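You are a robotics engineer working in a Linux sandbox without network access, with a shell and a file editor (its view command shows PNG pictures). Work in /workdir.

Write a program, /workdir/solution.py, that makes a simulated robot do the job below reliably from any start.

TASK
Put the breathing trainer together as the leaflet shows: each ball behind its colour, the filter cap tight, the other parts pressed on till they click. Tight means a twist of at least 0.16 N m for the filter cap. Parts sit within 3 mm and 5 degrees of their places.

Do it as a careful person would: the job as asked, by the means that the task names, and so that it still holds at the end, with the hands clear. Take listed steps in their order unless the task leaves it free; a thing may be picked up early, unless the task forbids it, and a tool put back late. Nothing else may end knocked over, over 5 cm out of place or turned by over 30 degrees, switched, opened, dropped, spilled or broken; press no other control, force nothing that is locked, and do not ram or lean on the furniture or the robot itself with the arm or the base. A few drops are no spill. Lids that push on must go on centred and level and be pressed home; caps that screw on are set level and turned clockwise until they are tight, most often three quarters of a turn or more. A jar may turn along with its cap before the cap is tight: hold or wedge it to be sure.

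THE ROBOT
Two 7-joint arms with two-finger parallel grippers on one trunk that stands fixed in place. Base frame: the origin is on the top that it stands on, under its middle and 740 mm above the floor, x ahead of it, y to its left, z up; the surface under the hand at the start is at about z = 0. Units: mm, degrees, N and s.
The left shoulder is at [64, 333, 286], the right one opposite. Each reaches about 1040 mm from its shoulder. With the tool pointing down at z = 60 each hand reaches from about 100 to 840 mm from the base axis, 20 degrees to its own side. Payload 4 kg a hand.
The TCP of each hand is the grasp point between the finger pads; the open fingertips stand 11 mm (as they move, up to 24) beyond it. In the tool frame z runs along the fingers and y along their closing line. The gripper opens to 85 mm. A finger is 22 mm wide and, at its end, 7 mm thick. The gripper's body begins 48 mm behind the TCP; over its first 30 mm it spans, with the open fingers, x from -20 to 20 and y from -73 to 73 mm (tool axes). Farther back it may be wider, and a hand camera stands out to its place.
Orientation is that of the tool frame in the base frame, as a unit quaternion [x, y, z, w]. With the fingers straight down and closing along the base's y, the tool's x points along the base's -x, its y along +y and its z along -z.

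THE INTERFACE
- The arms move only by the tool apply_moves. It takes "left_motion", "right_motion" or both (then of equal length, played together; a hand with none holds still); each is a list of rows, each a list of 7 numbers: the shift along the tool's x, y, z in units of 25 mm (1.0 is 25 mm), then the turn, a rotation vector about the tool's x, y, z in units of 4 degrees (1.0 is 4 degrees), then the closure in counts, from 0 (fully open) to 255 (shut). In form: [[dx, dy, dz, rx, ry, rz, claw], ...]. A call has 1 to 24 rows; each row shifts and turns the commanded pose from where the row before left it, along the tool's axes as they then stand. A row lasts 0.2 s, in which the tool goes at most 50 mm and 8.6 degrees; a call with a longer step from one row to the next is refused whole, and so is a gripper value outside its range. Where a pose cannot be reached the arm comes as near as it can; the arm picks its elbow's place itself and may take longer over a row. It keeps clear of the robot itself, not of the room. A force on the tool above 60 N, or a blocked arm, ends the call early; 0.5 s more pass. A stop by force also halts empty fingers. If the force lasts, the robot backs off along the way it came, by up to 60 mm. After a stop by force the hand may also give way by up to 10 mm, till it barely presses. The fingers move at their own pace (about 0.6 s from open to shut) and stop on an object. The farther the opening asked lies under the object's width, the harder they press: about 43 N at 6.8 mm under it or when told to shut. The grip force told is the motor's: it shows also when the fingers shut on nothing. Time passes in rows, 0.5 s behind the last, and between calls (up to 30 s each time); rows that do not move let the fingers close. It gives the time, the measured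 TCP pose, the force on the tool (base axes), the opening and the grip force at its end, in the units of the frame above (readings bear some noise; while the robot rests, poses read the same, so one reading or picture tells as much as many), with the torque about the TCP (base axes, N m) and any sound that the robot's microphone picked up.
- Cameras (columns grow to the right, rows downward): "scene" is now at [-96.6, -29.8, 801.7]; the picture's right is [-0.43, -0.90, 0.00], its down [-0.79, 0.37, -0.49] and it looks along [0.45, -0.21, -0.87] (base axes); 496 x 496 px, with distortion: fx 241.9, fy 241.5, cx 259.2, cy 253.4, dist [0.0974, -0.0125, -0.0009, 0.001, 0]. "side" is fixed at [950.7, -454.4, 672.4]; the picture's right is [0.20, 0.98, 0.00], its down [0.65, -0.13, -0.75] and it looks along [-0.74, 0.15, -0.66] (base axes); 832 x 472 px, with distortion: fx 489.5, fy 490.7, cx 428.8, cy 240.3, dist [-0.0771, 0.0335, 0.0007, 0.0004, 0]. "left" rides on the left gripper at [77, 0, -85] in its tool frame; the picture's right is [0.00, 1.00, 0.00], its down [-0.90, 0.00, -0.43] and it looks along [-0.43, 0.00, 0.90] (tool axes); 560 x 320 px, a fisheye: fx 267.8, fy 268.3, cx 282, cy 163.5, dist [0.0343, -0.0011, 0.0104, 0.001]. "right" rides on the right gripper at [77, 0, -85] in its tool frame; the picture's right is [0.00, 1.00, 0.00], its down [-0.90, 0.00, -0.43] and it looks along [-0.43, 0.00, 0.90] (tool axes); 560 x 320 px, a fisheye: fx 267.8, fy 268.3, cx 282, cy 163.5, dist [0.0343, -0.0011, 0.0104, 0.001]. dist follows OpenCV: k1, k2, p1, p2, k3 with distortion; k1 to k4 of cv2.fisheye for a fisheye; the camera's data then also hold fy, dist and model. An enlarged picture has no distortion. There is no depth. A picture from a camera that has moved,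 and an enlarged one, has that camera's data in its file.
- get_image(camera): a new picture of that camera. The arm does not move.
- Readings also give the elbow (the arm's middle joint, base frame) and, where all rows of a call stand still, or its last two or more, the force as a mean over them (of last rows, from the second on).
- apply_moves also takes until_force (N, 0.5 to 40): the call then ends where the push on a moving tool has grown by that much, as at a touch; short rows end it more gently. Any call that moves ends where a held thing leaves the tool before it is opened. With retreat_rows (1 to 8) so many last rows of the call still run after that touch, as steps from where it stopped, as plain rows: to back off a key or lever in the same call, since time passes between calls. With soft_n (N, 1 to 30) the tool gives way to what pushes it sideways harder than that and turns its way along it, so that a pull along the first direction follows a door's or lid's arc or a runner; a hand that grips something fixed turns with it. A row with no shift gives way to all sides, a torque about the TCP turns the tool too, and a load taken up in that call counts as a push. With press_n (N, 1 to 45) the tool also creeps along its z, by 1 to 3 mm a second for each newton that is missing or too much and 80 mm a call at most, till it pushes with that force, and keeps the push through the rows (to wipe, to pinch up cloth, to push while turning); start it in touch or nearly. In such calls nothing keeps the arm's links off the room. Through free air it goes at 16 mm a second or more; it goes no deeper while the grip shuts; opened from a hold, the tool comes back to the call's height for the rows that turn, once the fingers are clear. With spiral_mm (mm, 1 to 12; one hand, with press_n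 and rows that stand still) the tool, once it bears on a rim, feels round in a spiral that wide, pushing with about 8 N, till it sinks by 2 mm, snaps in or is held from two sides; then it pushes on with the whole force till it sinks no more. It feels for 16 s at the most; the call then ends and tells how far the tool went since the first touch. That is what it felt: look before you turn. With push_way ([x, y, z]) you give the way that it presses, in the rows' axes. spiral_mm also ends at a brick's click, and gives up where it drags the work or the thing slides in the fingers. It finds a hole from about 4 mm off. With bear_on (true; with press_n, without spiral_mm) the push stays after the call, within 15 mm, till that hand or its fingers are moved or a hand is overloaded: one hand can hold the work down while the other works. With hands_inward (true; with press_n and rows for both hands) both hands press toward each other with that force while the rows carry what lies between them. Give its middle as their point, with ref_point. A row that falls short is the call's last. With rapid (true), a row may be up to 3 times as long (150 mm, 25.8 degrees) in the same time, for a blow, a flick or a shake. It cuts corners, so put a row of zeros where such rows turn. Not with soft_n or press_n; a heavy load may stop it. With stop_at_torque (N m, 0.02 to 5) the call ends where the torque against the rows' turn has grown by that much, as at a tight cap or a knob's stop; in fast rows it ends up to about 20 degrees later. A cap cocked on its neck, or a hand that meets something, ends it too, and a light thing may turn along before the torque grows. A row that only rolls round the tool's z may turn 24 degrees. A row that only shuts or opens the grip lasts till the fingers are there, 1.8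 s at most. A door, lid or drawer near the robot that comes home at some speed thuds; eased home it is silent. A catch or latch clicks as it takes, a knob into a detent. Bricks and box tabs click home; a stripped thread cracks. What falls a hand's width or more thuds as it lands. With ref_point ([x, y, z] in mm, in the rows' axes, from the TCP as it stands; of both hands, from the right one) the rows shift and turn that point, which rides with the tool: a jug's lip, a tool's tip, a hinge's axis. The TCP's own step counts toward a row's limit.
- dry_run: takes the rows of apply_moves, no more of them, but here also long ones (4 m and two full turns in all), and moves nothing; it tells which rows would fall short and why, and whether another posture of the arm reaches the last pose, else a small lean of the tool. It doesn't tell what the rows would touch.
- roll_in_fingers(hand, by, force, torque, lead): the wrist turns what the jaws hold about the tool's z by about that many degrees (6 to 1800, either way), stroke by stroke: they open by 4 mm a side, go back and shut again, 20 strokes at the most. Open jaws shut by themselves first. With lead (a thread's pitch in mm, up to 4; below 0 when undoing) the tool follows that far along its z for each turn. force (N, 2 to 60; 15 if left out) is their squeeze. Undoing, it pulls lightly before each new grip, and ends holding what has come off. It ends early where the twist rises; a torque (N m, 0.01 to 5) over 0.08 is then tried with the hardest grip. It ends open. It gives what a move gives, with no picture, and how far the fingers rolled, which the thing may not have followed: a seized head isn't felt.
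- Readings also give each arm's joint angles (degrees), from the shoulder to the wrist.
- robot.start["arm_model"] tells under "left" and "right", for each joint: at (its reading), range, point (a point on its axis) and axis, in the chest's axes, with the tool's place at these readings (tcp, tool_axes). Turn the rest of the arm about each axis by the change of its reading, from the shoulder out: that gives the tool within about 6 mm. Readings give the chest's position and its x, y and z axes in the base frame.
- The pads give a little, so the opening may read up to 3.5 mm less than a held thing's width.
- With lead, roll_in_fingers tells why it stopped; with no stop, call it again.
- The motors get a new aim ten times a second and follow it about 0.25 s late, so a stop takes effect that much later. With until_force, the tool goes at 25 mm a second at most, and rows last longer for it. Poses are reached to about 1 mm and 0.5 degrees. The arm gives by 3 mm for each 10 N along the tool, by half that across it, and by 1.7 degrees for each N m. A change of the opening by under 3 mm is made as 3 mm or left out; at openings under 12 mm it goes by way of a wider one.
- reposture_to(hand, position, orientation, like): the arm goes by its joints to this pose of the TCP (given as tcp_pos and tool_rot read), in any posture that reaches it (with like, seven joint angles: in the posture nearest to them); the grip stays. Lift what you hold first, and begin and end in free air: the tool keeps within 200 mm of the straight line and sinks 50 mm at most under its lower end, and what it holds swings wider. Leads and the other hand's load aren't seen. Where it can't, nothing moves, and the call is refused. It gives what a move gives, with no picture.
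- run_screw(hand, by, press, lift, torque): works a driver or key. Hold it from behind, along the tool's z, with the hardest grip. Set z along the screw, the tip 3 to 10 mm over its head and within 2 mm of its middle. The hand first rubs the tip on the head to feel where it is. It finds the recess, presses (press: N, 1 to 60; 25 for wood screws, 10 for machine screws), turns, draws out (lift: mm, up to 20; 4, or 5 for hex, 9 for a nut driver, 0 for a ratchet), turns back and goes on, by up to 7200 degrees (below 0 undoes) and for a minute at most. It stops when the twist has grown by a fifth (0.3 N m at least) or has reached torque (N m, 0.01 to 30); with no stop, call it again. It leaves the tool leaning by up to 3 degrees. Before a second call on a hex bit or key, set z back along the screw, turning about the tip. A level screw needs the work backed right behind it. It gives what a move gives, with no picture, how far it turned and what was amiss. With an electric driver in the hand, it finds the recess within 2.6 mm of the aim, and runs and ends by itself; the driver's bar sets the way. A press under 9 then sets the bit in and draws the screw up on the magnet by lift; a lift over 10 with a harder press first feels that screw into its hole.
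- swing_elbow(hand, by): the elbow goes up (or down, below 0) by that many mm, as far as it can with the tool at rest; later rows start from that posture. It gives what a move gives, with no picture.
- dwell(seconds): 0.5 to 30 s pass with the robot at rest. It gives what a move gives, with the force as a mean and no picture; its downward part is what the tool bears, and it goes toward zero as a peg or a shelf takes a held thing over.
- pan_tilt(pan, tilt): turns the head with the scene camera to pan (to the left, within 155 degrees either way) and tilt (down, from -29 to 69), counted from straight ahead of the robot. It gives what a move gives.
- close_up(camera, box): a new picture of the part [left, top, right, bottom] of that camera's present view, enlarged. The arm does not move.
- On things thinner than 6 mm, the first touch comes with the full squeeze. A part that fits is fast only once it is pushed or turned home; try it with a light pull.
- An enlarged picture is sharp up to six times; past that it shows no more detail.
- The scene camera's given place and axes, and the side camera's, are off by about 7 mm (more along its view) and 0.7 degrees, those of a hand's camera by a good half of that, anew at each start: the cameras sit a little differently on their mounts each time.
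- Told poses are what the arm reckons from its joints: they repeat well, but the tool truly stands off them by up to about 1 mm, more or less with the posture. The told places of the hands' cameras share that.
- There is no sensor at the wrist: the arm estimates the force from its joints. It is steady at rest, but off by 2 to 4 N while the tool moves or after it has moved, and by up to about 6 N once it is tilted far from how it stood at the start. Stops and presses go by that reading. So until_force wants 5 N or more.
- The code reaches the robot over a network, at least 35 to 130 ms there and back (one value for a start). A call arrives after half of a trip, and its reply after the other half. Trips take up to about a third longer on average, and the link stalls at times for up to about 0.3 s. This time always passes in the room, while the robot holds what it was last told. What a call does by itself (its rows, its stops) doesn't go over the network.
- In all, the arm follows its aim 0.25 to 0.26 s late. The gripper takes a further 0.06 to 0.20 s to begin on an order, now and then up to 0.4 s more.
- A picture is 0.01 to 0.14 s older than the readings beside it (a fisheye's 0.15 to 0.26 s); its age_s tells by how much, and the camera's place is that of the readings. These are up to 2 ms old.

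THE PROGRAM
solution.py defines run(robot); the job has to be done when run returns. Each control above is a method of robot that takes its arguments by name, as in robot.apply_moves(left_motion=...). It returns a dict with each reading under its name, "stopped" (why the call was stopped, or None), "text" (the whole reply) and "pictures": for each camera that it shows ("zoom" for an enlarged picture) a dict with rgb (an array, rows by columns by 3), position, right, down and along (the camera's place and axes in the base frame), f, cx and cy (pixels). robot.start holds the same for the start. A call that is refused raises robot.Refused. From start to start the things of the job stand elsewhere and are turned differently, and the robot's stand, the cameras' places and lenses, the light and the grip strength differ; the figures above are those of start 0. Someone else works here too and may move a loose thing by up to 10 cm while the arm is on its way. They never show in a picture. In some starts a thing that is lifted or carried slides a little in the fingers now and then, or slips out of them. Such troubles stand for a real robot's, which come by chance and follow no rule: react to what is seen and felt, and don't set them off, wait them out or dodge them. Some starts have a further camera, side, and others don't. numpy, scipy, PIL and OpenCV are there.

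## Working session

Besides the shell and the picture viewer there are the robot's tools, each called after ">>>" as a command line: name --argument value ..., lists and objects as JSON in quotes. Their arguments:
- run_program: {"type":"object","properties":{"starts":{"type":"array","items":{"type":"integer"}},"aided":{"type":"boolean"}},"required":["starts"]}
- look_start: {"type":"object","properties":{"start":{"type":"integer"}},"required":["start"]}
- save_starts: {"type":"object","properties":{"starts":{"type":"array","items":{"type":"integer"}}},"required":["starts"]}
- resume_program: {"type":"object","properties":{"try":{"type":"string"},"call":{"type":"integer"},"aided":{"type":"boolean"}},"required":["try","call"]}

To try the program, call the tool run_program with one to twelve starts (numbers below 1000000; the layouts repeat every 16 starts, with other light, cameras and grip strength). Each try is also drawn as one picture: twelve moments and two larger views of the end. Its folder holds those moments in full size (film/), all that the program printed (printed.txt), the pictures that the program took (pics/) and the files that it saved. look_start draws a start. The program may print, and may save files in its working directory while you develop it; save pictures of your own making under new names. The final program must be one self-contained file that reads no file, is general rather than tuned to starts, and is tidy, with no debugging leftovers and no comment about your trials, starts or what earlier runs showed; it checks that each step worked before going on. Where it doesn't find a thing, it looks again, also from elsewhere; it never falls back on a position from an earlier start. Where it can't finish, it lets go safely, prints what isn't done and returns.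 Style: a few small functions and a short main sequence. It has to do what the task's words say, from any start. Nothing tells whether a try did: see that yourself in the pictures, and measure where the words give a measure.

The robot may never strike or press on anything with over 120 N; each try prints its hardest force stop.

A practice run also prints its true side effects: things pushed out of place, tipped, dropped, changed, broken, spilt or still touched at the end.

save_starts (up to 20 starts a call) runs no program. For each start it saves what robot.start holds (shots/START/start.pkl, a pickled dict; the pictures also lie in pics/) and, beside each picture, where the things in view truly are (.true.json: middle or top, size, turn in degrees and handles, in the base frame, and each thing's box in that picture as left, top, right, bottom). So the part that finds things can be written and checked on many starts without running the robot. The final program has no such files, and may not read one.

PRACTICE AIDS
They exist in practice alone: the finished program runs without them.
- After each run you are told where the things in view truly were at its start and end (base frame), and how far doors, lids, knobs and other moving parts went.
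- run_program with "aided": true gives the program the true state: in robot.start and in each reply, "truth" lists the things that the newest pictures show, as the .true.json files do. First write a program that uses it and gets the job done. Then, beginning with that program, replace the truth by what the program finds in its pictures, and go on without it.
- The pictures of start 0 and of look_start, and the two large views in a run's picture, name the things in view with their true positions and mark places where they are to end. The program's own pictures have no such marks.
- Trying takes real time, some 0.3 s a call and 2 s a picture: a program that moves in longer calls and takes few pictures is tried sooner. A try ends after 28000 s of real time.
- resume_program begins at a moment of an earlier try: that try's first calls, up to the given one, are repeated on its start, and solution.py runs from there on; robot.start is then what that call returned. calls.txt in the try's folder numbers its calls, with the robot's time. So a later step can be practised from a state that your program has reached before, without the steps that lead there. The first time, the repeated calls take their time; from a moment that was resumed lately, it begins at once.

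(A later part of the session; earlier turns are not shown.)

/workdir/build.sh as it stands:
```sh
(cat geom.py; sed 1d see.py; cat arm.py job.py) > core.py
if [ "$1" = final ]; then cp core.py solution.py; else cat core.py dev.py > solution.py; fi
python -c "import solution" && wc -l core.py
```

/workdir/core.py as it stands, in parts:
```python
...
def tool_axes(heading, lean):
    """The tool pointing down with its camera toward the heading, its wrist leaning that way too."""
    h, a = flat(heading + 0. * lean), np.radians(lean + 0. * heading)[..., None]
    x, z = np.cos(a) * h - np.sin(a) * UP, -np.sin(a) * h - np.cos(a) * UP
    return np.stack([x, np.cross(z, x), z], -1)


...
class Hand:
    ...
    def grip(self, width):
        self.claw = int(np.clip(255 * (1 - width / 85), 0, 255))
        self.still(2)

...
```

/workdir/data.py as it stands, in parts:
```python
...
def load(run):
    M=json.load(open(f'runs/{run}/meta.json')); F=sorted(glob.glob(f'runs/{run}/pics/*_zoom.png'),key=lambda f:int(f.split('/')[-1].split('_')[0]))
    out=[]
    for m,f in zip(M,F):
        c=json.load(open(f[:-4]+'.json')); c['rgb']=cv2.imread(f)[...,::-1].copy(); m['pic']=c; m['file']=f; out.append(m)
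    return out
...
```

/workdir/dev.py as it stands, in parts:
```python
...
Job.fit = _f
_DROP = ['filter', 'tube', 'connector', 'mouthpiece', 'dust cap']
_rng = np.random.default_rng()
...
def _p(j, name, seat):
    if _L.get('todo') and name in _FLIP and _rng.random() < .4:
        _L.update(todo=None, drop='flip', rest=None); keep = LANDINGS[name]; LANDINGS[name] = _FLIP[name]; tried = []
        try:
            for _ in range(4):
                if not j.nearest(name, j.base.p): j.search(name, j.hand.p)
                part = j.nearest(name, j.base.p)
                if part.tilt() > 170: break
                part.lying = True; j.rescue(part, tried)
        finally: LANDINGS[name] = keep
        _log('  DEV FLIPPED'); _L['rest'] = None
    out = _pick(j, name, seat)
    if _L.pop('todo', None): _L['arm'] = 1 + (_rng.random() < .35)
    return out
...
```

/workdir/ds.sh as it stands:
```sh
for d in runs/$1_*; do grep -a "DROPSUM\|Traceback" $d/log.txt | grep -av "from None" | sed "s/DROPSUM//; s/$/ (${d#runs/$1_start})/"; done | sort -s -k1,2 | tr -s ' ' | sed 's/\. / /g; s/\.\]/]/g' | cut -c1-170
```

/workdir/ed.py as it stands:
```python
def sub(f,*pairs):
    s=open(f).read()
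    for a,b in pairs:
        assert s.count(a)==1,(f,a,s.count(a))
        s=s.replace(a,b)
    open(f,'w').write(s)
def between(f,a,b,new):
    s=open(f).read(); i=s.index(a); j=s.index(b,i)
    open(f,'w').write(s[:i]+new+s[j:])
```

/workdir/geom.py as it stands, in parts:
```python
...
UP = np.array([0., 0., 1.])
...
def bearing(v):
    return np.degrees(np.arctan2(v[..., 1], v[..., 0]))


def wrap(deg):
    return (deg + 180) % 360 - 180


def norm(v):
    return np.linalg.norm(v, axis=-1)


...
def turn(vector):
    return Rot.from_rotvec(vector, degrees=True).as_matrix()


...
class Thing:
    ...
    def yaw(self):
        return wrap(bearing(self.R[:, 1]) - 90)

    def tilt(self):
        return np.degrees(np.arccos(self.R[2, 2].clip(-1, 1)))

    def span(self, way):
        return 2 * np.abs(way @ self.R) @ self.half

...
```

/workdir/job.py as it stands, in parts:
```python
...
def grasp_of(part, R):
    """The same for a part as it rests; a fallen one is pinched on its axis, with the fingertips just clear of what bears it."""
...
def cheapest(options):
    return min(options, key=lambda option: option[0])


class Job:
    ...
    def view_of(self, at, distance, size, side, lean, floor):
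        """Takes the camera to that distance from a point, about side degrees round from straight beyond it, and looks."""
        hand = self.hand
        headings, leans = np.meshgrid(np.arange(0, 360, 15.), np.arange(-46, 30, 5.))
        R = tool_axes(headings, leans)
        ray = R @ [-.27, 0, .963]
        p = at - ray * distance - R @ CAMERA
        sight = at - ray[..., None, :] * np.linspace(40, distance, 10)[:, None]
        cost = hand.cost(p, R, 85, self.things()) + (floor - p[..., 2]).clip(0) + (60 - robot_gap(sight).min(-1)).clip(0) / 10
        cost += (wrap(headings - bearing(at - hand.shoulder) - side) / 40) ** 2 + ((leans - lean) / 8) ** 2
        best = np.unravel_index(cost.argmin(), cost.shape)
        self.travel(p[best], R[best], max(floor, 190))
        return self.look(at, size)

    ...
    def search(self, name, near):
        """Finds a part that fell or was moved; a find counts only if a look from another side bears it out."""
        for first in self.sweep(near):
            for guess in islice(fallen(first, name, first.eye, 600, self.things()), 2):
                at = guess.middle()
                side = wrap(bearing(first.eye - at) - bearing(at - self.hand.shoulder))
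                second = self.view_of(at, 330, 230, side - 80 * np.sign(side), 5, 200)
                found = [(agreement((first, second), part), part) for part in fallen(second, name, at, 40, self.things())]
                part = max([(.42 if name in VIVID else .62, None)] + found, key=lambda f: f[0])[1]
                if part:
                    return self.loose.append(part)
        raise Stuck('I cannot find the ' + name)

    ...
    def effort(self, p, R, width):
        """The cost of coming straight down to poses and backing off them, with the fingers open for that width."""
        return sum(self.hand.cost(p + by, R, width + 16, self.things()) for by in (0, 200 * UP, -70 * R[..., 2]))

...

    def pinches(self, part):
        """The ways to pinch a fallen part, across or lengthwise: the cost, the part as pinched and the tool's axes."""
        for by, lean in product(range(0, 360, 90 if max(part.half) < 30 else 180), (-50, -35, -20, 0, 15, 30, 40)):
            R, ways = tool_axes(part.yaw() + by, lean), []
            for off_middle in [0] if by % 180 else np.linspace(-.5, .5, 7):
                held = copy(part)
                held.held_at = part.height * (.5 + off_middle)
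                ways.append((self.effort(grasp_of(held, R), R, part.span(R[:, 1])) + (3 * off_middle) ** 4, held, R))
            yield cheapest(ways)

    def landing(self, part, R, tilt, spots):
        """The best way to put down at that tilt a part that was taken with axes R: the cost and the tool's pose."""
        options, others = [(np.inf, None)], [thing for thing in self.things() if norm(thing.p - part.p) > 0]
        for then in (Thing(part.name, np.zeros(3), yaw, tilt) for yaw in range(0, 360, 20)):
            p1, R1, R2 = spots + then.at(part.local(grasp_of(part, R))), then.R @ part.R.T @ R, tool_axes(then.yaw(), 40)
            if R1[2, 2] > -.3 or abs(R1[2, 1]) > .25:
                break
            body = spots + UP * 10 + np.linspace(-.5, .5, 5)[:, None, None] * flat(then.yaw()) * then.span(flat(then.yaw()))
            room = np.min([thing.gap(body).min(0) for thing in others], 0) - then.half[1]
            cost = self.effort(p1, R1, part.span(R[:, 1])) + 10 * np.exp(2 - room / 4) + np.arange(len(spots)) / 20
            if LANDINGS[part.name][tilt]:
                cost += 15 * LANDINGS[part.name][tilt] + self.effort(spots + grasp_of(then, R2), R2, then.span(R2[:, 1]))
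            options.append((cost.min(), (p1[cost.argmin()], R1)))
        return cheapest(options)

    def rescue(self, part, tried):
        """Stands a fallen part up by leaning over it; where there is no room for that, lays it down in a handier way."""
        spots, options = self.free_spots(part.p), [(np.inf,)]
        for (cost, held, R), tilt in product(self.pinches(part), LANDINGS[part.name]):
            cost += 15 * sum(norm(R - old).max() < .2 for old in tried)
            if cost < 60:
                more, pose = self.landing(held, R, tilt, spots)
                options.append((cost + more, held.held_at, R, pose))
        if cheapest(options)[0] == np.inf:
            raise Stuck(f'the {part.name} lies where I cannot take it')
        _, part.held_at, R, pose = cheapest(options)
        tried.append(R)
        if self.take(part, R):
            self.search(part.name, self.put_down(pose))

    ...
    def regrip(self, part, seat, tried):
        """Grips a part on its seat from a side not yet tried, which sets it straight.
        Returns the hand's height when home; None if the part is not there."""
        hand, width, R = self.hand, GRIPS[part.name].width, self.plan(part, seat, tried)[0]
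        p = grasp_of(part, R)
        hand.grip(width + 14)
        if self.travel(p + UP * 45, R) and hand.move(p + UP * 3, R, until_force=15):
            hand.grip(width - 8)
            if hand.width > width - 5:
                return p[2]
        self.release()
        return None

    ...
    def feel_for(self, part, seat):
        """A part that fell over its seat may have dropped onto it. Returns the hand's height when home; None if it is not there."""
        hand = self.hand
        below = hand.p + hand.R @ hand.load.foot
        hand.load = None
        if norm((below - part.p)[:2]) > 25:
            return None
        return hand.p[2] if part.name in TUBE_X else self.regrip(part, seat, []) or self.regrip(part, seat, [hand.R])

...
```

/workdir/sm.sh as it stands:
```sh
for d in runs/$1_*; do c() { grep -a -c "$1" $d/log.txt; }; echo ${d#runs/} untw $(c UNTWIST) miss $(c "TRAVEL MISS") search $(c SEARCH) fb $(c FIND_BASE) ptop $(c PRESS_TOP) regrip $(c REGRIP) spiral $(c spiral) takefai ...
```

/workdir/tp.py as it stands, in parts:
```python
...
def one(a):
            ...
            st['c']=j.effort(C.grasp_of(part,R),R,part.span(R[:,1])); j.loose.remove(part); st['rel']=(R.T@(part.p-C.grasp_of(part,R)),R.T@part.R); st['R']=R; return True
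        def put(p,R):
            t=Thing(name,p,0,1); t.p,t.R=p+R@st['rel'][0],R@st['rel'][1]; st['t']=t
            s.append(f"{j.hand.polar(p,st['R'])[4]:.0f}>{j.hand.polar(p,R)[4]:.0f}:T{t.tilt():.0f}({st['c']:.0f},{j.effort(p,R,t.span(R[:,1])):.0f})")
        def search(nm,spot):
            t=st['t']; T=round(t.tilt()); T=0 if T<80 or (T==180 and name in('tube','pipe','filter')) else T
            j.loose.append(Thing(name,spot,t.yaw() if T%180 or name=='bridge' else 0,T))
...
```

```bash
cd /workdir && python - <<'E'
from ed import *
between('job.py','    def pinches(','    def landing(','''    def pinches(self, part):
        """The ways to pinch a fallen part: the cost, the part as pinched and the tool's axes.
        The fingers keep off the end that points away from the wrist, as the part is to stand on it."""
        on_end = part.tilt() > 170 and part.name != 'bridge'
        for by, lean in product(range(0, 360, 45 if on_end else 90 if max(part.half) < 30 else 180), (-50, -35, -20, 0, 15, 30, 40)):
            R, ways = tool_axes(part.yaw() + by, lean), []
            for off_end in [part.height / 2] if by % 180 or on_end else np.linspace(13, part.height, 7):
                held = copy(part)
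                held.R, held.held_at = turn(UP * by * on_end) @ part.R, off_end if (lean < 0) == (by > 0) else part.height - off_end
                ways.append((self.effort(grasp_of(held, R), R, held.span(R[:, 1])) + (3 * off_end / part.height - 1.5) ** 4, held, R))
            yield cheapest(ways)

''')
sub('job.py',("options.append((cost + more, held.held_at, R, pose))","options.append((cost + more, held, R, pose))"),
("""        _, part.held_at, R, pose = cheapest(options)
""","""        _, held, R, pose = cheapest(options)
        part.R, part.held_at = held.R, held.held_at
"""),
("""        below = hand.p + hand.R @ hand.load.foot
        hand.load = None
        if norm((below - part.p)[:2]) > 25:""","""        hand.load = None
        if norm((hand.p - part.p)[:2]) > 40:"""),
("""            hand.grip(width - 8)
            if hand.width > width - 5:
                return p[2]""","""            hand.grip(width - 5)
            if hand.width > width - 3:
                hand.grip(width - 9)
                return p[2]"""),
("second = self.view_of(at, 330, 230, side - 80 * np.sign(side), 5, 200)","second = self.view_of(at, 350, 230, side - 80 * np.sign(side), 14, 200)"),
("""        cost += (wrap(headings - bearing(at - hand.shoulder) - side) / 40) ** 2 + ((leans - lean) / 8) ** 2
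""","""        cost += (wrap(headings - bearing(at - hand.shoulder) - side) / 40) ** 2 + ((leans - lean) / 8) ** 2
        cost += (norm((p - hand.shoulder)[..., :2]) - 500).clip(0) / 10
"""))
sub('dev.py',("_DROP = ['filter', 'tube', 'connector', 'mouthpiece', 'dust cap']","_DROP = ['filter', 'pipe', 'mouthpiece', 'dust cap']"),("_rng.random() < .4","_rng.random() < .0"),("(_rng.random() < .35)","(_rng.random() < .2)"))
E
sh build.sh; python tp.py "dust cap" 180 3; python tp.py "dust cap" 90 3;  python tp.py "filter" 90 3; python tp.py "tube" 90 3; python tp.py "mouthpiece" 83 3; python tp.py "filter cap" 125 3
```

```text
1170 core.pymultiprocessing.pool.RemoteTraceback: 
"""
Traceback (most recent call last):
  File "/workdir/tp.py", line 57, in one
    j.rescue(j.loose[-1],tried)
    ~~~~~~~~^^^^^^^^^^^^^^^^^^^
  File "/workdir/core.py", line 890, in rescue
    self.search(part.name, self.put_down(pose))
                           ~~~~~~~~~~~~~^^^^^^
TypeError: one.<locals>.put() missing 1 required positional argument: 'R'
"""

The above exception was the direct cause of the following exception:

Traceback (most recent call last):
  File "/workdir/tp.py", line 65, in <module>
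    for r in Pool(2).imap(one,[(n,sys.argv[1],int(sys.argv[2]),LL[n]) for n in range(0,16,int(sys.argv[3]) if len(sys.argv)>3 else 1)]): print(r,flush=True)
             ~~~~~~~~~~~~^^^^^^^^^^^^^^^^^^^^^^^^^^^^^^^^^^^^^^^^^^^^^^^^^^^^^^^^^^^^^^^^^^^^^^^^^^^^^^^^^^^^^^^^^^^^^^^^^^^^^^^^^^^^^^
TypeError: one.<locals>.put() missing 1 required positional argument: 'R'
multiprocessing.pool.RemoteTraceback: 
"""
Traceback (most recent call last):
  File "/workdir/tp.py", line 57, in one
    j.rescue(j.loose[-1],tried)
    ~~~~~~~~^^^^^^^^^^^^^^^^^^^
  File "/workdir/core.py", line 890, in rescue
    self.search(part.name, self.put_down(pose))
                           ~~~~~~~~~~~~~^^^^^^
TypeError: one.<locals>.put() missing 1 required positional argument: 'R'
"""

The above exception was the direct cause of the following exception:

Traceback (most recent call last):
  File "/workdir/tp.py", line 65, in <module>
    for r in Pool(2).imap(one,[(n,sys.argv[1],int(sys.argv[2]),LL[n]) for n in range(0,16,int(sys.argv[3]) if len(sys.argv)>3 else 1)]): print(r,flush=True)
             ~~~~~~~~~~~~^^^^^^^^^^^^^^^^^^^^^^^^^^^^^^^^^^^^^^^^^^^^^^^^^^^^^^^^^^^^^^^^^^^^^^^^^^^^^^^^^^^^^^^^^^^^^^^^^^^^^^^^^^^^^^
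TypeError: one.<locals>.put() missing 1 required positional argument: 'R'
multiprocessing.pool.RemoteTraceback: 
"""
Traceback (most recent call last):
  File "/workdir/tp.py", line 57, in one
    j.rescue(j.loose[-1],tried)
    ~~~~~~~~^^^^^^^^^^^^^^^^^^^
  File "/workdir/core.py", line 890, in rescue
    self.search(part.name, self.put_down(pose))
                           ~~~~~~~~~~~~~^^^^^^
TypeError: one.<locals>.put() missing 1 required positional argument: 'R'
"""

The above exception was the direct cause of the following exception:

Traceback (most recent call last):
  File "/workdir/tp.py", line 65, in <module>
    for r in Pool(2).imap(one,[(n,sys.argv[1],int(sys.argv[2]),LL[n]) for n in range(0,16,int(sys.argv[3]) if len(sys.argv)>3 else 1)]): print(r,flush=True)
             ~~~~~~~~~~~~^^^^^^^^^^^^^^^^^^^^^^^^^^^^^^^^^^^^^^^^^^^^^^^^^^^^^^^^^^^^^^^^^^^^^^^^^^^^^^^^^^^^^^^^^^^^^^^^^^^^^^^^^^^^^^
TypeError: one.<locals>.put() missing 1 required positional argument: 'R'
multiprocessing.pool.RemoteTraceback: 
"""
Traceback (most recent call last):
  File "/workdir/tp.py", line 57, in one
    j.rescue(j.loose[-1],tried)
    ~~~~~~~~^^^^^^^^^^^^^^^^^^^
  File "/workdir/core.py", line 890, in rescue
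    self.search(part.name, self.put_down(pose))
                           ~~~~~~~~~~~~~^^^^^^
TypeError: one.<locals>.put() missing 1 required positional argument: 'R'
"""

The above exception was the direct cause of the following exception:

Traceback (most recent call last):
  File "/workdir/tp.py", line 65, in <module>
    for r in Pool(2).imap(one,[(n,sys.argv[1],int(sys.argv[2]),LL[n]) for n in range(0,16,int(sys.argv[3]) if len(sys.argv)>3 else 1)]): print(r,flush=True)
             ~~~~~~~~~~~~^^^^^^^^^^^^^^^^^^^^^^^^^^^^^^^^^^^^^^^^^^^^^^^^^^^^^^^^^^^^^^^^^^^^^^^^^^^^^^^^^^^^^^^^^^^^^^^^^^^^^^^^^^^^^^
TypeError: one.<locals>.put() missing 1 required positional argument: 'R'
multiprocessing.pool.RemoteTraceback: 
"""
Traceback (most recent call last):
  File "/workdir/tp.py", line 57, in one
    j.rescue(j.loose[-1],tried)
    ~~~~~~~~^^^^^^^^^^^^^^^^^^^
  File "/workdir/core.py", line 890, in rescue
    self.search(part.name, self.put_down(pose))
                           ~~~~~~~~~~~~~^^^^^^
TypeError: one.<locals>.put() missing 1 required positional argument: 'R'
"""

The above exception was the direct cause of the following exception:

Traceback (most recent call last):
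  File "/workdir/tp.py", line 65, in <module>
    for r in Pool(2).imap(one,[(n,sys.argv[1],int(sys.argv[2]),LL[n]) for n in range(0,16,int(sys.argv[3]) if len(sys.argv)>3 else 1)]): print(r,flush=True)
             ~~~~~~~~~~~~^^^^^^^^^^^^^^^^^^^^^^^^^^^^^^^^^^^^^^^^^^^^^^^^^^^^^^^^^^^^^^^^^^^^^^^^^^^^^^^^^^^^^^^^^^^^^^^^^^^^^^^^^^^^^^
TypeError: one.<locals>.put() missing 1 required positional argument: 'R'
multiprocessing.pool.RemoteTraceback: 
"""
Traceback (most recent call last):
  File "/workdir/tp.py", line 57, in one
    j.rescue(j.loose[-1],tried)
    ~~~~~~~~^^^^^^^^^^^^^^^^^^^
  File "/workdir/core.py", line 890, in rescue
    self.search(part.name, self.put_down(pose))
                           ~~~~~~~~~~~~~^^^^^^
TypeError: one.<locals>.put() missing 1 required positional argument: 'R'
"""

The above exception was the direct cause of the following exception:

Traceback (most recent call last):
  File "/workdir/tp.py", line 65, in <module>
    for r in Pool(2).imap(one,[(n,sys.argv[1],int(sys.argv[2]),LL[n]) for n in range(0,16,int(sys.argv[3]) if len(sys.argv)>3 else 1)]): print(r,flush=True)
             ~~~~~~~~~~~~^^^^^^^^^^^^^^^^^^^^^^^^^^^^^^^^^^^^^^^^^^^^^^^^^^^^^^^^^^^^^^^^^^^^^^^^^^^^^^^^^^^^^^^^^^^^^^^^^^^^^^^^^^^^^^
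TypeError: one.<locals>.put() missing 1 required positional argument: 'R'
```

```bash
cd /workdir && sed -i 's/        def put(p,R):/        def put(pose):\n            p,R=pose/' tp.py && (python tp.py "dust cap" 90 3;  python tp.py "filter" 90 3; python tp.py "tube" 90 3; python tp.py "mouthpiece" 83 3; python tp.py "filter cap" 125 5;python tp.py "dust cap" 180 5) 2>&1 | cut -c1-200 | head -40
```

```text
multiprocessing.pool.RemoteTraceback: 
"""
Traceback (most recent call last):
  File "/workdir/tp.py", line 58, in one
    j.rescue(j.loose[-1],tried)
    ~~~~~~~~^^^^^^^^^^^^^^^^^^^
  File "/workdir/core.py", line 890, in rescue
    self.search(part.name, self.put_down(pose))
    ~~~~~~~~~~~^^^^^^^^^^^^^^^^^^^^^^^^^^^^^^^^
  File "/workdir/tp.py", line 53, in search
    j.loose.append(Thing(name,spot,t.yaw() if T%180 or name=='bridge' else 0,T))
                   ~~~~~^^^^^^^^^^^^^^^^^^^^^^^^^^^^^^^^^^^^^^^^^^^^^^^^^^^^^^^
  File "/workdir/core.py", line 119, in __init__
    self.p = spot + self.lying * (UP * self.span(UP) - self.R[:, 2] * self.height) / 2
             ~~~~~^~~~~~~~~~~~~~~~~~~~~~~~~~~~~~~~~~~~~~~~~~~~~~~~~~~~~~~~~~~~~~~~~~~~
TypeError: unsupported operand type(s) for +: 'NoneType' and 'float'
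"""

The above exception was the direct cause of the following exception:

Traceback (most recent call last):
  File "/workdir/tp.py", line 66, in <module>
    for r in Pool(2).imap(one,[(n,sys.argv[1],int(sys.argv[2]),LL[n]) for n in range(0,16,int(sys.argv[3]) if len(sys.argv)>3 else 1)]): print(r,flush=True)
             ~~~~~~~~~~~~^^^^^^^^^^^^^^^^^^^^^^^^^^^^^^^^^^^^^^^^^^^^^^^^^^^^^^^^^^^^^^^^^^^^^^^^^^^^^^^^^^^^^^^^^^^^^^^^^^^^^^^^^^^^^^
TypeError: unsupported operand type(s) for +: 'NoneType' and 'float'
multiprocessing.pool.RemoteTraceback: 
"""
Traceback (most recent call last):
  File "/workdir/tp.py", line 58, in one
    j.rescue(j.loose[-1],tried)
    ~~~~~~~~^^^^^^^^^^^^^^^^^^^
  File "/workdir/core.py", line 890, in rescue
```

```bash
cd /workdir && sed -i "s/            t=st\['t'\]; T=/            t=st['t']; spot=t.middle()*[1,1,0]; T=/" tp.py && (python tp.py "dust cap" 90 3;  python tp.py "filter" 90 3; python tp.py "tube" 90 3; python tp.py "mouthpiece" 83 3; python tp.py "filter cap" 125 5;python tp.py "dust cap" 180 5) 2>&1 | cut -c1-200 | head -34
```

```text
0 40>-50:T0(2,1) | 15>15:T90(2,0) 40>-50:T0(2,1) | 30>-60:T0(9,3) 6s
3 40>40:T90(23,0) 40>-50:T0(2,3) | 30>30:T90(2,0) 40>-50:T0(2,1) | 40>-50:T0(2,3) 3s
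6 -50>40:T0(3,0) | 40>-50:T0(2,3) | STUCK 0s
9 40>-50:T0(2,3) | 30>30:T90(2,0) 40>-50:T0(2,1) | 30>-60:T0(2,2) 4s
12 40>-50:T0(2,3) | 40>40:T90(2,0) 40>-50:T0(2,3) | 40>-50:T0(2,3) 6s
15 30>-60:T0(4,6) | 15>15:T90(2,0) 40>-50:T0(2,5) | 30>-60:T0(3,3) 4s
0 15>15:T90(2,0) 40>-50:T180(2,2) | 40>-50:T0(2,2) | 15>15:T90(3,0) 40>-50:T180(2,2) 6s
3 40>40:T90(2,0) 40>-50:T0(2,9) | 40>-50:T0(2,5) | 0>0:T90(3,1) 40>-50:T0(2,5) 7s
6 -50>40:T0(8,0) | 40>-50:T0(2,5) | 30>30:T90(3,0) 40>-50:T180(2,2) 5s
9 30>30:T90(2,0) 40>-50:T0(2,5) | 40>-50:T0(2,5) | 40>-50:T180(10,3) 5s
12 0>-0:T90(4,1) 30>30:T90(2,0) 40>-50:T0(2,11) | 40>-50:T0(2,11) | 30>30:T90(2,0) 30>30:T90(2,0) 40>-50:T0(2,11) 10s
15 0>-0:T90(2,1) 40>-50:T0(2,5) | 30>30:T90(14,0) 40>-50:T0(2,5) | 30>-60:T0(5,11) 3s
0 40>-50:T180(2,1) | 40>-50:T180(2,1) | 30>-60:T180(2,1) 1s
3 40>-50:T180(2,2) | 40>-50:T0(2,8) | 40>-50:T0(2,1) 2s
6 40>-50:T180(2,2) | 40>-50:T0(2,4) | 15>15:T90(2,0) 40>-50:T0(2,2) 5s
9 40>-50:T180(2,2) | 40>-50:T180(3,2) | 30>-60:T180(2,3) 3s
12 -20>70:T0(6,0) | 30>-60:T0(2,6) | 40>-50:T0(2,4) 1s
15 30>-60:T0(2,5) | STUCK | 15>15:T90(2,0) 40>-50:T0(2,3) 4s
0 30>-53:T0(2,1) | 40>-43:T0(2,1) | 40>40:T90(2,0) 40>-50:T0(2,1) 7s
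3 30>-53:T0(5,1) | 40>-43:T0(2,1) | 15>8:T90(2,0) -50>40:T0(3,0) 10s
6 40>-43:T0(2,1) | STUCK | 15>15:T90(3,0) 40>-50:T0(2,1) 7s
9 40>-43:T0(2,1) | 15>8:T90(2,0) -50>40:T0(3,0) | 30>-53:T0(2,2) 4s
12 40>-43:T0(2,2) | 40>33:T90(1,0) 40>-50:T0(2,3) | 30>-53:T0(2,3) 4s
15 15>15:T90(2,0) 40>-50:T0(2,3) | 15>15:T90(2,0) 40>-50:T0(2,3) | 40>-43:T0(2,1) 4s
0 0>35:T90(9,0) 40>-50:T0(2,2) | 40>5:T90(2,0) 40>-50:T0(2,1) | 0>35:T90(2,0) 40>-50:T0(2,2) 7s
5 30>-5:T90(2,0) 40>-50:T0(2,3) | 30>-5:T90(2,0) 40>-50:T0(2,3) | 40>5:T90(2,0) 40>-50:T0(2,3) 8s
10 0>35:T90(2,2) 40>-50:T0(2,3) | 30>-5:T90(2,0) -35>55:T0(5,0) | 30>-5:T90(2,0) -35>55:T0(3,0) 8s
15 -20>15:T90(5,2) 40>-50:T0(2,5) | 15>-20:T90(4,3) 40>-50:T0(2,5) | 0>35:T90(3,0) 40>-50:T0(3,5) 7s
0 40>-50:T90(2,1) 40>-50:T0(2,2) | 40>-50:T90(2,2) -50>40:T0(6,0) | 40>-50:T90(2,1) -50>40:T0(4,0) 16s
5 40>-50:T90(2,2) 40>-50:T0(2,3) | 40>-50:T90(2,2) 40>-50:T0(2,3) | 40>-50:T90(2,2) 40>-50:T0(2,3) 17s
10 40>-50:T90(2,3) 40>-50:T0(2,1) | STUCK | 40>-50:T90(2,3) 40>-50:T0(2,1) 15s
15 40>-50:T90(2,4) -50>40:T0(8,0) | 40>-50:T90(2,2) 40>-50:T0(2,5) | 40>-50:T90(2,2) 40>-50:T0(2,5) 15s
```

>>> run_program --starts '[170,171,172,173,174,180]' --aided true

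```text
start 170: the program ran to its end; ended at 1652 s after 775 calls; force stops 0; side effects: none; picture: runs/049_start170/film.png
truly, at the start (base frame, mm): trainer base middle [250.0, -280.0, 17.0], turned -71.0 degrees; red ball middle [56.0, -211.0, 22.0], turned 37.0 degrees; yellow ball middle [-4.0, -131.0, 22.0], turned 37.0 degrees; green ball middle [26.0, -171.0, 22.0], turned 37.0 degrees; air filter middle [295.0, -486.0, 12.0], turned 24.0 degrees; clear tube middle [194.0, -101.0, 53.0], turned -29.0 degrees; clear tube middle [147.0, -164.0, 53.0], turned -62.0 degrees; clear tube middle [120.0, 11.0, 53.0], turned -74.0 degrees; air pipe middle [385.0, -357.0, 53.0], turned -69.0 degrees; top bridge middle [587.0, -443.0, 11.0], turned -5.0 degrees; filter cap middle [440.0, -460.0, 22.0], turned 57.0 degrees; ribbed connector middle [454.0, -382.0, 25.0], turned -39.0 degrees; mouthpiece middle [226.0, -532.0, 17.0], turned -45.0 degrees; dust cap middle [331.0, -640.0, 8.0], turned -44.0 degrees; leaflet middle [393.0, -83.0, 133.0], turned -44.0 degrees
truly, at the end (base frame, mm): trainer base middle [241.0, -281.0, 17.0], turned -65.0 degrees; red ball middle [240.0, -217.0, 43.0], turned 22.0 degrees; yellow ball middle [257.0, -255.0, 43.0], turned -138.0 degrees; green ball middle [277.0, -294.0, 43.0], turned -149.0 degrees; air filter middle [242.0, -345.0, 35.0], turned 152.0 degrees; clear tube middle [258.0, -256.0, 73.0], turned -134.0 degrees; clear tube middle [240.0, -218.0, 73.0], turned -91.0 degrees; clear tube middle [276.0, -293.0, 73.0], turned -129.0 degrees; air pipe middle [291.0, -326.0, 73.0], turned 11.0 degrees; top bridge middle [265.0, -270.0, 128.0], turned -65.0 degrees; filter cap middle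 [242.0, -345.0, 42.0], turned 92.0 degrees; ribbed connector middle [242.0, -345.0, 77.0], turned -4.0 degrees; mouthpiece middle [242.0, -345.0, 109.0], turned 77.0 degrees; dust cap middle [242.0, -345.0, 123.0], turned -161.0 degrees; leaflet middle [393.0, -83.0, 133.0], turned -44.0 degrees; ball rest middle [28.0, -170.0, 6.0], turned -54.0 degrees
tilts [('air pipe', 180)]
clicks 8

start 171: the program ran to its end; ended at 2414 s after 650 calls; force stops 0; side effects: trainer mouthpiece on the floor; picture: runs/049_start171/film.png
truly, at the start (base frame, mm): trainer base middle [334.0, -359.0, 17.0], turned -47.0 degrees; red ball middle [93.0, -186.0, 22.0], turned 34.0 degrees; yellow ball middle [37.0, -103.0, 22.0], turned 34.0 degrees; green ball middle [65.0, -144.0, 22.0], turned 34.0 degrees; air filter middle [264.0, -431.0, 12.0], turned 25.0 degrees; clear tube middle [159.0, -280.0, 53.0], turned -60.0 degrees; clear tube middle [265.0, -169.0, 53.0], turned -72.0 degrees; clear tube middle [170.0, -25.0, 53.0], turned -29.0 degrees; air pipe middle [398.0, -304.0, 53.0], turned -61.0 degrees; top bridge middle [585.0, -513.0, 11.0], turned -15.0 degrees; filter cap middle [450.0, -438.0, 22.0], turned 7.0 degrees; ribbed connector middle [317.0, -592.0, 25.0], turned -55.0 degrees; mouthpiece middle [252.0, -521.0, 17.0], turned -64.0 degrees; dust cap middle [440.0, -517.0, 8.0], turned -26.0 degrees; leaflet middle [535.0, -120.0, 133.0], turned -36.0 degrees
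truly, at the end (base frame, mm): trainer base middle [332.0, -361.0, 17.0], turned -45.0 degrees; red ball middle [308.0, -302.0, 43.0], turned -65.0 degrees; yellow ball middle [338.0, -332.0, 43.0], turned 0.0 degrees; green ball middle [369.0, -362.0, 43.0], turned -22.0 degrees; air filter middle [354.0, -422.0, 35.0], turned 68.0 degrees; clear tube middle [309.0, -302.0, 73.0], turned -108.0 degrees; clear tube middle [339.0, -332.0, 73.0], turned 174.0 degrees; clear tube middle [369.0, -361.0, 73.0], turned -33.0 degrees; air pipe middle [394.0, -387.0, 73.0], turned -153.0 degrees; top bridge middle [350.0, -343.0, 128.0], turned -44.0 degrees; filter cap middle [354.0, -421.0, 42.0], turned 164.0 degrees; ribbed connector middle [354.0, -422.0, 78.0], turned 51.0 degrees; mouthpiece middle [154.0, -787.0, -726.0], turned -31.0 degrees; dust cap middle [440.0, -517.0, 8.0], turned -26.0 degrees; leaflet middle [540.0, -109.0, 133.0], turned -33.0 degrees; ball rest middle [66.0, -144.0, 6.0], turned -56.0 degrees
tilts [('air filter', 180), ('ribbed connector', 1), ('mouthpiece', 83)]
clicks 6

start 172: the program ran to its end; ended at 2632 s after 701 calls; force stops 0; side effects: trainer mouthpiece on the floor; picture: runs/049_start172/film.png
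truly, at the start (base frame, mm): trainer base middle [270.0, -310.0, 17.0], turned -27.0 degrees; red ball middle [84.0, -167.0, 22.0], turned 48.0 degrees; yellow ball middle [10.0, -100.0, 22.0], turned 48.0 degrees; green ball middle [47.0, -134.0, 22.0], turned 48.0 degrees; air filter middle [369.0, -406.0, 12.0], turned 27.0 degrees; clear tube middle [179.0, -160.0, 53.0], turned -29.0 degrees; clear tube middle [140.0, -90.0, 53.0], turned -42.0 degrees; clear tube middle [95.0, -5.0, 53.0], turned -43.0 degrees; air pipe middle [416.0, -390.0, 53.0], turned -37.0 degrees; top bridge middle [500.0, -461.0, 11.0], turned -23.0 degrees; filter cap middle [417.0, -522.0, 22.0], turned 34.0 degrees; ribbed connector middle [418.0, -602.0, 25.0], turned -42.0 degrees; mouthpiece middle [266.0, -480.0, 17.0], turned -27.0 degrees; dust cap middle [285.0, -577.0, 8.0], turned -76.0 degrees; leaflet middle [524.0, -199.0, 133.0], turned -40.0 degrees; ball rest middle [47.0, -134.0, 6.0], turned -42.0 degrees
truly, at the end (base frame, mm): trainer base middle [269.0, -314.0, 17.0], turned -28.0 degrees; red ball middle [229.0, -262.0, 43.0], turned -1.0 degrees; yellow ball middle [267.0, -282.0, 43.0], turned -141.0 degrees; green ball middle [304.0, -302.0, 43.0], turned 0.0 degrees; air filter middle [307.0, -365.0, 35.0], turned -111.0 degrees; clear tube middle [230.0, -263.0, 73.0], turned -78.0 degrees; clear tube middle [267.0, -283.0, 73.0], turned -159.0 degrees; clear tube middle [304.0, -303.0, 73.0], turned -71.0 degrees; air pipe middle [336.0, -320.0, 73.0], turned -13.0 degrees; top bridge middle [281.0, -291.0, 128.0], turned -28.0 degrees; filter cap middle [307.0, -365.0, 42.0], turned 77.0 degrees; ribbed connector middle [307.0, -364.0, 77.0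], turned 30.0 degrees; mouthpiece middle [-160.0, -669.0, -723.0], turned -78.0 degrees; dust cap middle [285.0, -577.0, 8.0], turned -76.0 degrees; leaflet middle [530.0, -190.0, 133.0], turned -38.0 degrees; ball rest middle [47.0, -134.0, 6.0], turned -42.0 degrees
tilts [('air filter', 180), ('air pipe', 180), ('mouthpiece', 180)]
clicks 6

start 173: the program ran to its end; ended at 1481 s after 686 calls; force stops 0; side effects: trainer filter on the floor; picture: runs/049_start173/film.png
truly, at the start (base frame, mm): trainer base middle [230.0, -288.0, 17.0], turned -61.0 degrees; red ball middle [119.0, -167.0, 22.0], turned 50.0 degrees; yellow ball middle [43.0, -103.0, 22.0], turned 50.0 degrees; green ball middle [81.0, -135.0, 22.0], turned 50.0 degrees; air filter middle [343.0, -450.0, 12.0], turned 23.0 degrees; clear tube middle [263.0, -144.0, 53.0], turned -36.0 degrees; clear tube middle [193.0, -86.0, 53.0], turned -37.0 degrees; clear tube middle [223.0, -37.0, 53.0], turned -20.0 degrees; air pipe middle [397.0, -318.0, 53.0], turned -58.0 degrees; top bridge middle [547.0, -507.0, 11.0], turned -19.0 degrees; filter cap middle [391.0, -394.0, 22.0], turned 65.0 degrees; ribbed connector middle [458.0, -531.0, 25.0], turned -51.0 degrees; mouthpiece middle [314.0, -550.0, 17.0], turned -27.0 degrees; dust cap middle [419.0, -465.0, 8.0], turned -25.0 degrees; leaflet middle [499.0, -153.0, 133.0], turned -51.0 degrees
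truly, at the end (base frame, mm): 
tilts []
clicks 8

start 174: the program ran to its end; ended at 1682 s after 575 calls; force stops 0; side effects: none; picture: runs/049_start174/film.png
truly, at the start (base frame, mm): trainer base middle [299.0, -309.0, 17.0], turned -57.0 degrees; red ball middle [133.0, -214.0, 22.0], turned 44.0 degrees; yellow ball middle [64.0, -142.0, 22.0], turned 44.0 degrees; green ball middle [98.0, -178.0, 22.0], turned 44.0 degrees; air filter middle [294.0, -508.0, 12.0], turned 49.0 degrees; clear tube middle [186.0, -108.0, 53.0], turned -49.0 degrees; clear tube middle [231.0, -52.0, 53.0], turned -50.0 degrees; clear tube middle [72.0, -67.0, 53.0], turned -24.0 degrees; air pipe middle [425.0, -266.0, 53.0], turned -43.0 degrees; top bridge middle [553.0, -512.0, 11.0], turned -41.0 degrees; filter cap middle [400.0, -403.0, 22.0], turned 13.0 degrees; ribbed connector middle [435.0, -461.0, 25.0], turned -79.0 degrees; mouthpiece middle [245.0, -490.0, 17.0], turned -51.0 degrees; dust cap middle [389.0, -514.0, 8.0], turned -67.0 degrees; leaflet middle [495.0, -148.0, 133.0], turned -44.0 degrees
truly, at the end (base frame, mm): trainer base middle [301.0, -311.0, 17.0], turned -58.0 degrees; red ball middle [292.0, -248.0, 43.0], turned -47.0 degrees; yellow ball middle [313.0, -284.0, 43.0], turned -24.0 degrees; green ball middle [336.0, -318.0, 43.0], turned -70.0 degrees; air filter middle [309.0, -375.0, 35.0], turned 108.0 degrees; clear tube middle [291.0, -248.0, 73.0], turned -136.0 degrees; clear tube middle [314.0, -284.0, 73.0], turned -57.0 degrees; clear tube middle [337.0, -319.0, 73.0], turned -167.0 degrees; air pipe middle [466.0, -242.0, 48.0], turned -52.0 degrees; top bridge middle [323.0,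 -297.0, 128.0], turned -57.0 degrees; filter cap middle [309.0, -375.0, 42.0], turned 36.0 degrees; ribbed connector middle [309.0, -375.0, 77.0], turned -86.0 degrees; mouthpiece middle [310.0, -374.0, 110.0], turned 21.0 degrees; dust cap middle [310.0, -374.0, 123.0], turned -50.0 degrees; leaflet middle [495.0, -148.0, 133.0], turned -44.0 degrees; ball rest middle [97.0, -177.0, 6.0], turned -46.0 degrees
tilts [('air filter', 180), ('air pipe', 35), ('ribbed connector', 1), ('mouthpiece', 1), ('dust cap', 1)]
clicks 7

start 180: the program ran to its end; ended at 1613 s after 796 calls; force stops 0; side effects: none; picture: runs/049_start180/film.png
truly, at the start (base frame, mm): trainer base middle [230.0, 302.0, 17.0], turned -158.0 degrees; red ball middle [349.0, 496.0, 22.0], turned -65.0 degrees; yellow ball middle [440.0, 538.0, 22.0], turned -65.0 degrees; green ball middle [394.0, 517.0, 22.0], turned -65.0 degrees; air filter middle [125.0, 165.0, 12.0], turned -52.0 degrees; clear tube middle [362.0, 372.0, 53.0], turned -139.0 degrees; clear tube middle [312.0, 428.0, 53.0], turned -125.0 degrees; clear tube middle [550.0, 545.0, 53.0], turned -131.0 degrees; air pipe middle [169.0, 118.0, 53.0], turned -150.0 degrees; top bridge middle [234.0, 81.0, 11.0], turned -125.0 degrees; filter cap middle [46.0, 178.0, 22.0], turned -59.0 degrees; ribbed connector middle [95.0, 128.0, 25.0], turned -105.0 degrees; mouthpiece middle [92.0, 245.0, 17.0], turned -108.0 degrees; dust cap middle [-41.0, 221.0, 8.0], turned -171.0 degrees; leaflet middle [472.0, 63.0, 133.0], turned -128.0 degrees; ball rest middle [394.0, 517.0, 6.0], turned -155.0 degrees
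truly, at the end (base frame, mm): trainer base middle [232.0, 298.0, 17.0], turned -161.0 degrees; red ball middle [296.0, 294.0, 43.0], turned -102.0 degrees; yellow ball middle [256.0, 278.0, 43.0], turned -129.0 degrees; green ball middle [217.0, 264.0, 43.0], turned -112.0 degrees; air filter middle [168.0, 305.0, 36.0], turned -17.0 degrees; clear tube middle [296.0, 292.0, 73.0], turned -141.0 degrees; clear tube middle [256.0, 279.0, 73.0], turned -125.0 degrees; clear tube middle [216.0, 265.0, 73.0], turned 139.0 degrees; air pipe middle [182.0, 253.0, 73.0], turned -87.0 degrees; top bridge middle [241.0, 273.0, 128.0], turned -161.0 degrees; filter cap middle [169.0, 304.0, 42.0], turned 91.0 degrees; ribbed connector middle [169.0, 304.0, 77.0], turned -36.0 degrees; mouthpiece middle [169.0, 304.0, 110.0], turned -57.0 degrees; dust cap middle [481.0, 421.0, 8.0], turned 91.0 degrees; leaflet middle [472.0, 63.0, 133.0], turned -128.0 degrees; ball rest middle [393.0, 518.0, 6.0], turned -155.0 degrees
tilts [('mouthpiece', 1)]
clicks 7
```

```bash
cd /workdir && sh ds.sh 049; grep -a "DROPSUM.*from None" runs/049_*/log.txt | grep -av "> ok"; sh sm.sh 049
```

```text
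 dust cap #598-769 from [341 -55 197] rests [255 -32 8] tilt 180 -> ok (170)
 dust cap #655-680 from [ 60 -26 185] rests None -> ok (173)
 dust cap #525-569 from [195 -29 192] rests [224 -27 8] tilt 0 -> ok (174)
 dust cap #629-790 from [163 48 294] rests [160 27 12] tilt 90 -> I cannot get hold of the dust cap (180)
 filter #44-102 from [124 -66 201] rests [ 168 -150 11] tilt 90 -> ok (174)
 filter #45-104 from [ 53 -25 103] rests [ -93 -136 12] tilt 0 -> ok (180)
 filter #45-109 from [ 60 -28 102] rests [ -3 -77 12] tilt 180 -> ok (172)
 filter #45-180 from [105 -7 204] rests None -> I cannot find the filter (173)
 filter #49-130 from [ 74 -18 202] rests [287 83 12] tilt 0 -> ok (170)
 filter #55-134 from [ 10 -100 204] rests [ 102 -123 11] tilt 90 -> ok (171)
 mouthpiece #391-645 from [ 66 -85 214] rests [ 171 -428 -726] tilt 83 -> I cannot find the mouthpiece (171)
 mouthpiece #419-696 from [ 75 -94 213] rests [-208 -517 -723] tilt 180 -> I cannot find the mouthpiece (172)
 mouthpiece #483-598 from [170 -64 214] rests [240 54 14] tilt 83 -> ok (170)
 mouthpiece #488-629 from [ 74 -6 217] rests [299 19 14] tilt 83 -> ok (180)
 mouthpiece #498-525 from [ 58 -27 182] rests [ 59 -27 119] tilt 2 -> ok (174)
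 mouthpiece #577-655 from [ 97 -13 216] rests None -> ok (173)
 pipe #292-456 from [ 35 118 264] rests [ 32 176 48] tilt 35 -> I cannot find the pipe (174)
 pipe #297-379 from [115 19 264] rests [139 -58 10] tilt 90 -> ok (172)
 pipe #323-353 from [ 62 25 158] rests [62 26 74] tilt 0 -> ok (171)
 pipe #376-439 from [112 154 267] rests [ 61 25 113] tilt 1 -> ok (180)
 pipe #386-447 from [ 95 59 264] rests [ 17 113 10] tilt 90 -> ok (170)
 pipe #457-536 from [ 80 58 266] rests None -> ok (173)
049_start170 untw 7 miss 11 search 14 fb 0 ptop 0 regrip 2 spiral 0 takefail 11 ballin 3 thud 7 left 0
049_start171 untw 3 miss 5 search 5 fb 0 ptop 0 regrip 1 spiral 0 takefail 4 ballin 3 thud 4 left 0
049_start172 untw 3 miss 4 search 6 fb 0 ptop 1 regrip 2 spiral 0 takefail 5 ballin 3 thud 4 left 0
049_start173 untw 9 miss 13 search 5 fb 0 ptop 1 regrip 3 spiral 0 takefail 3 ballin 3 thud 6 left 0
049_start174 untw 4 miss 7 search 3 fb 0 ptop 0 regrip 1 spiral 1 takefail 1 ballin 3 thud 4 left 0
049_start180 untw 7 miss 10 search 13 fb 0 ptop 1 regrip 4 spiral 1 takefail 16 ballin 3 thud 4 left 0
```

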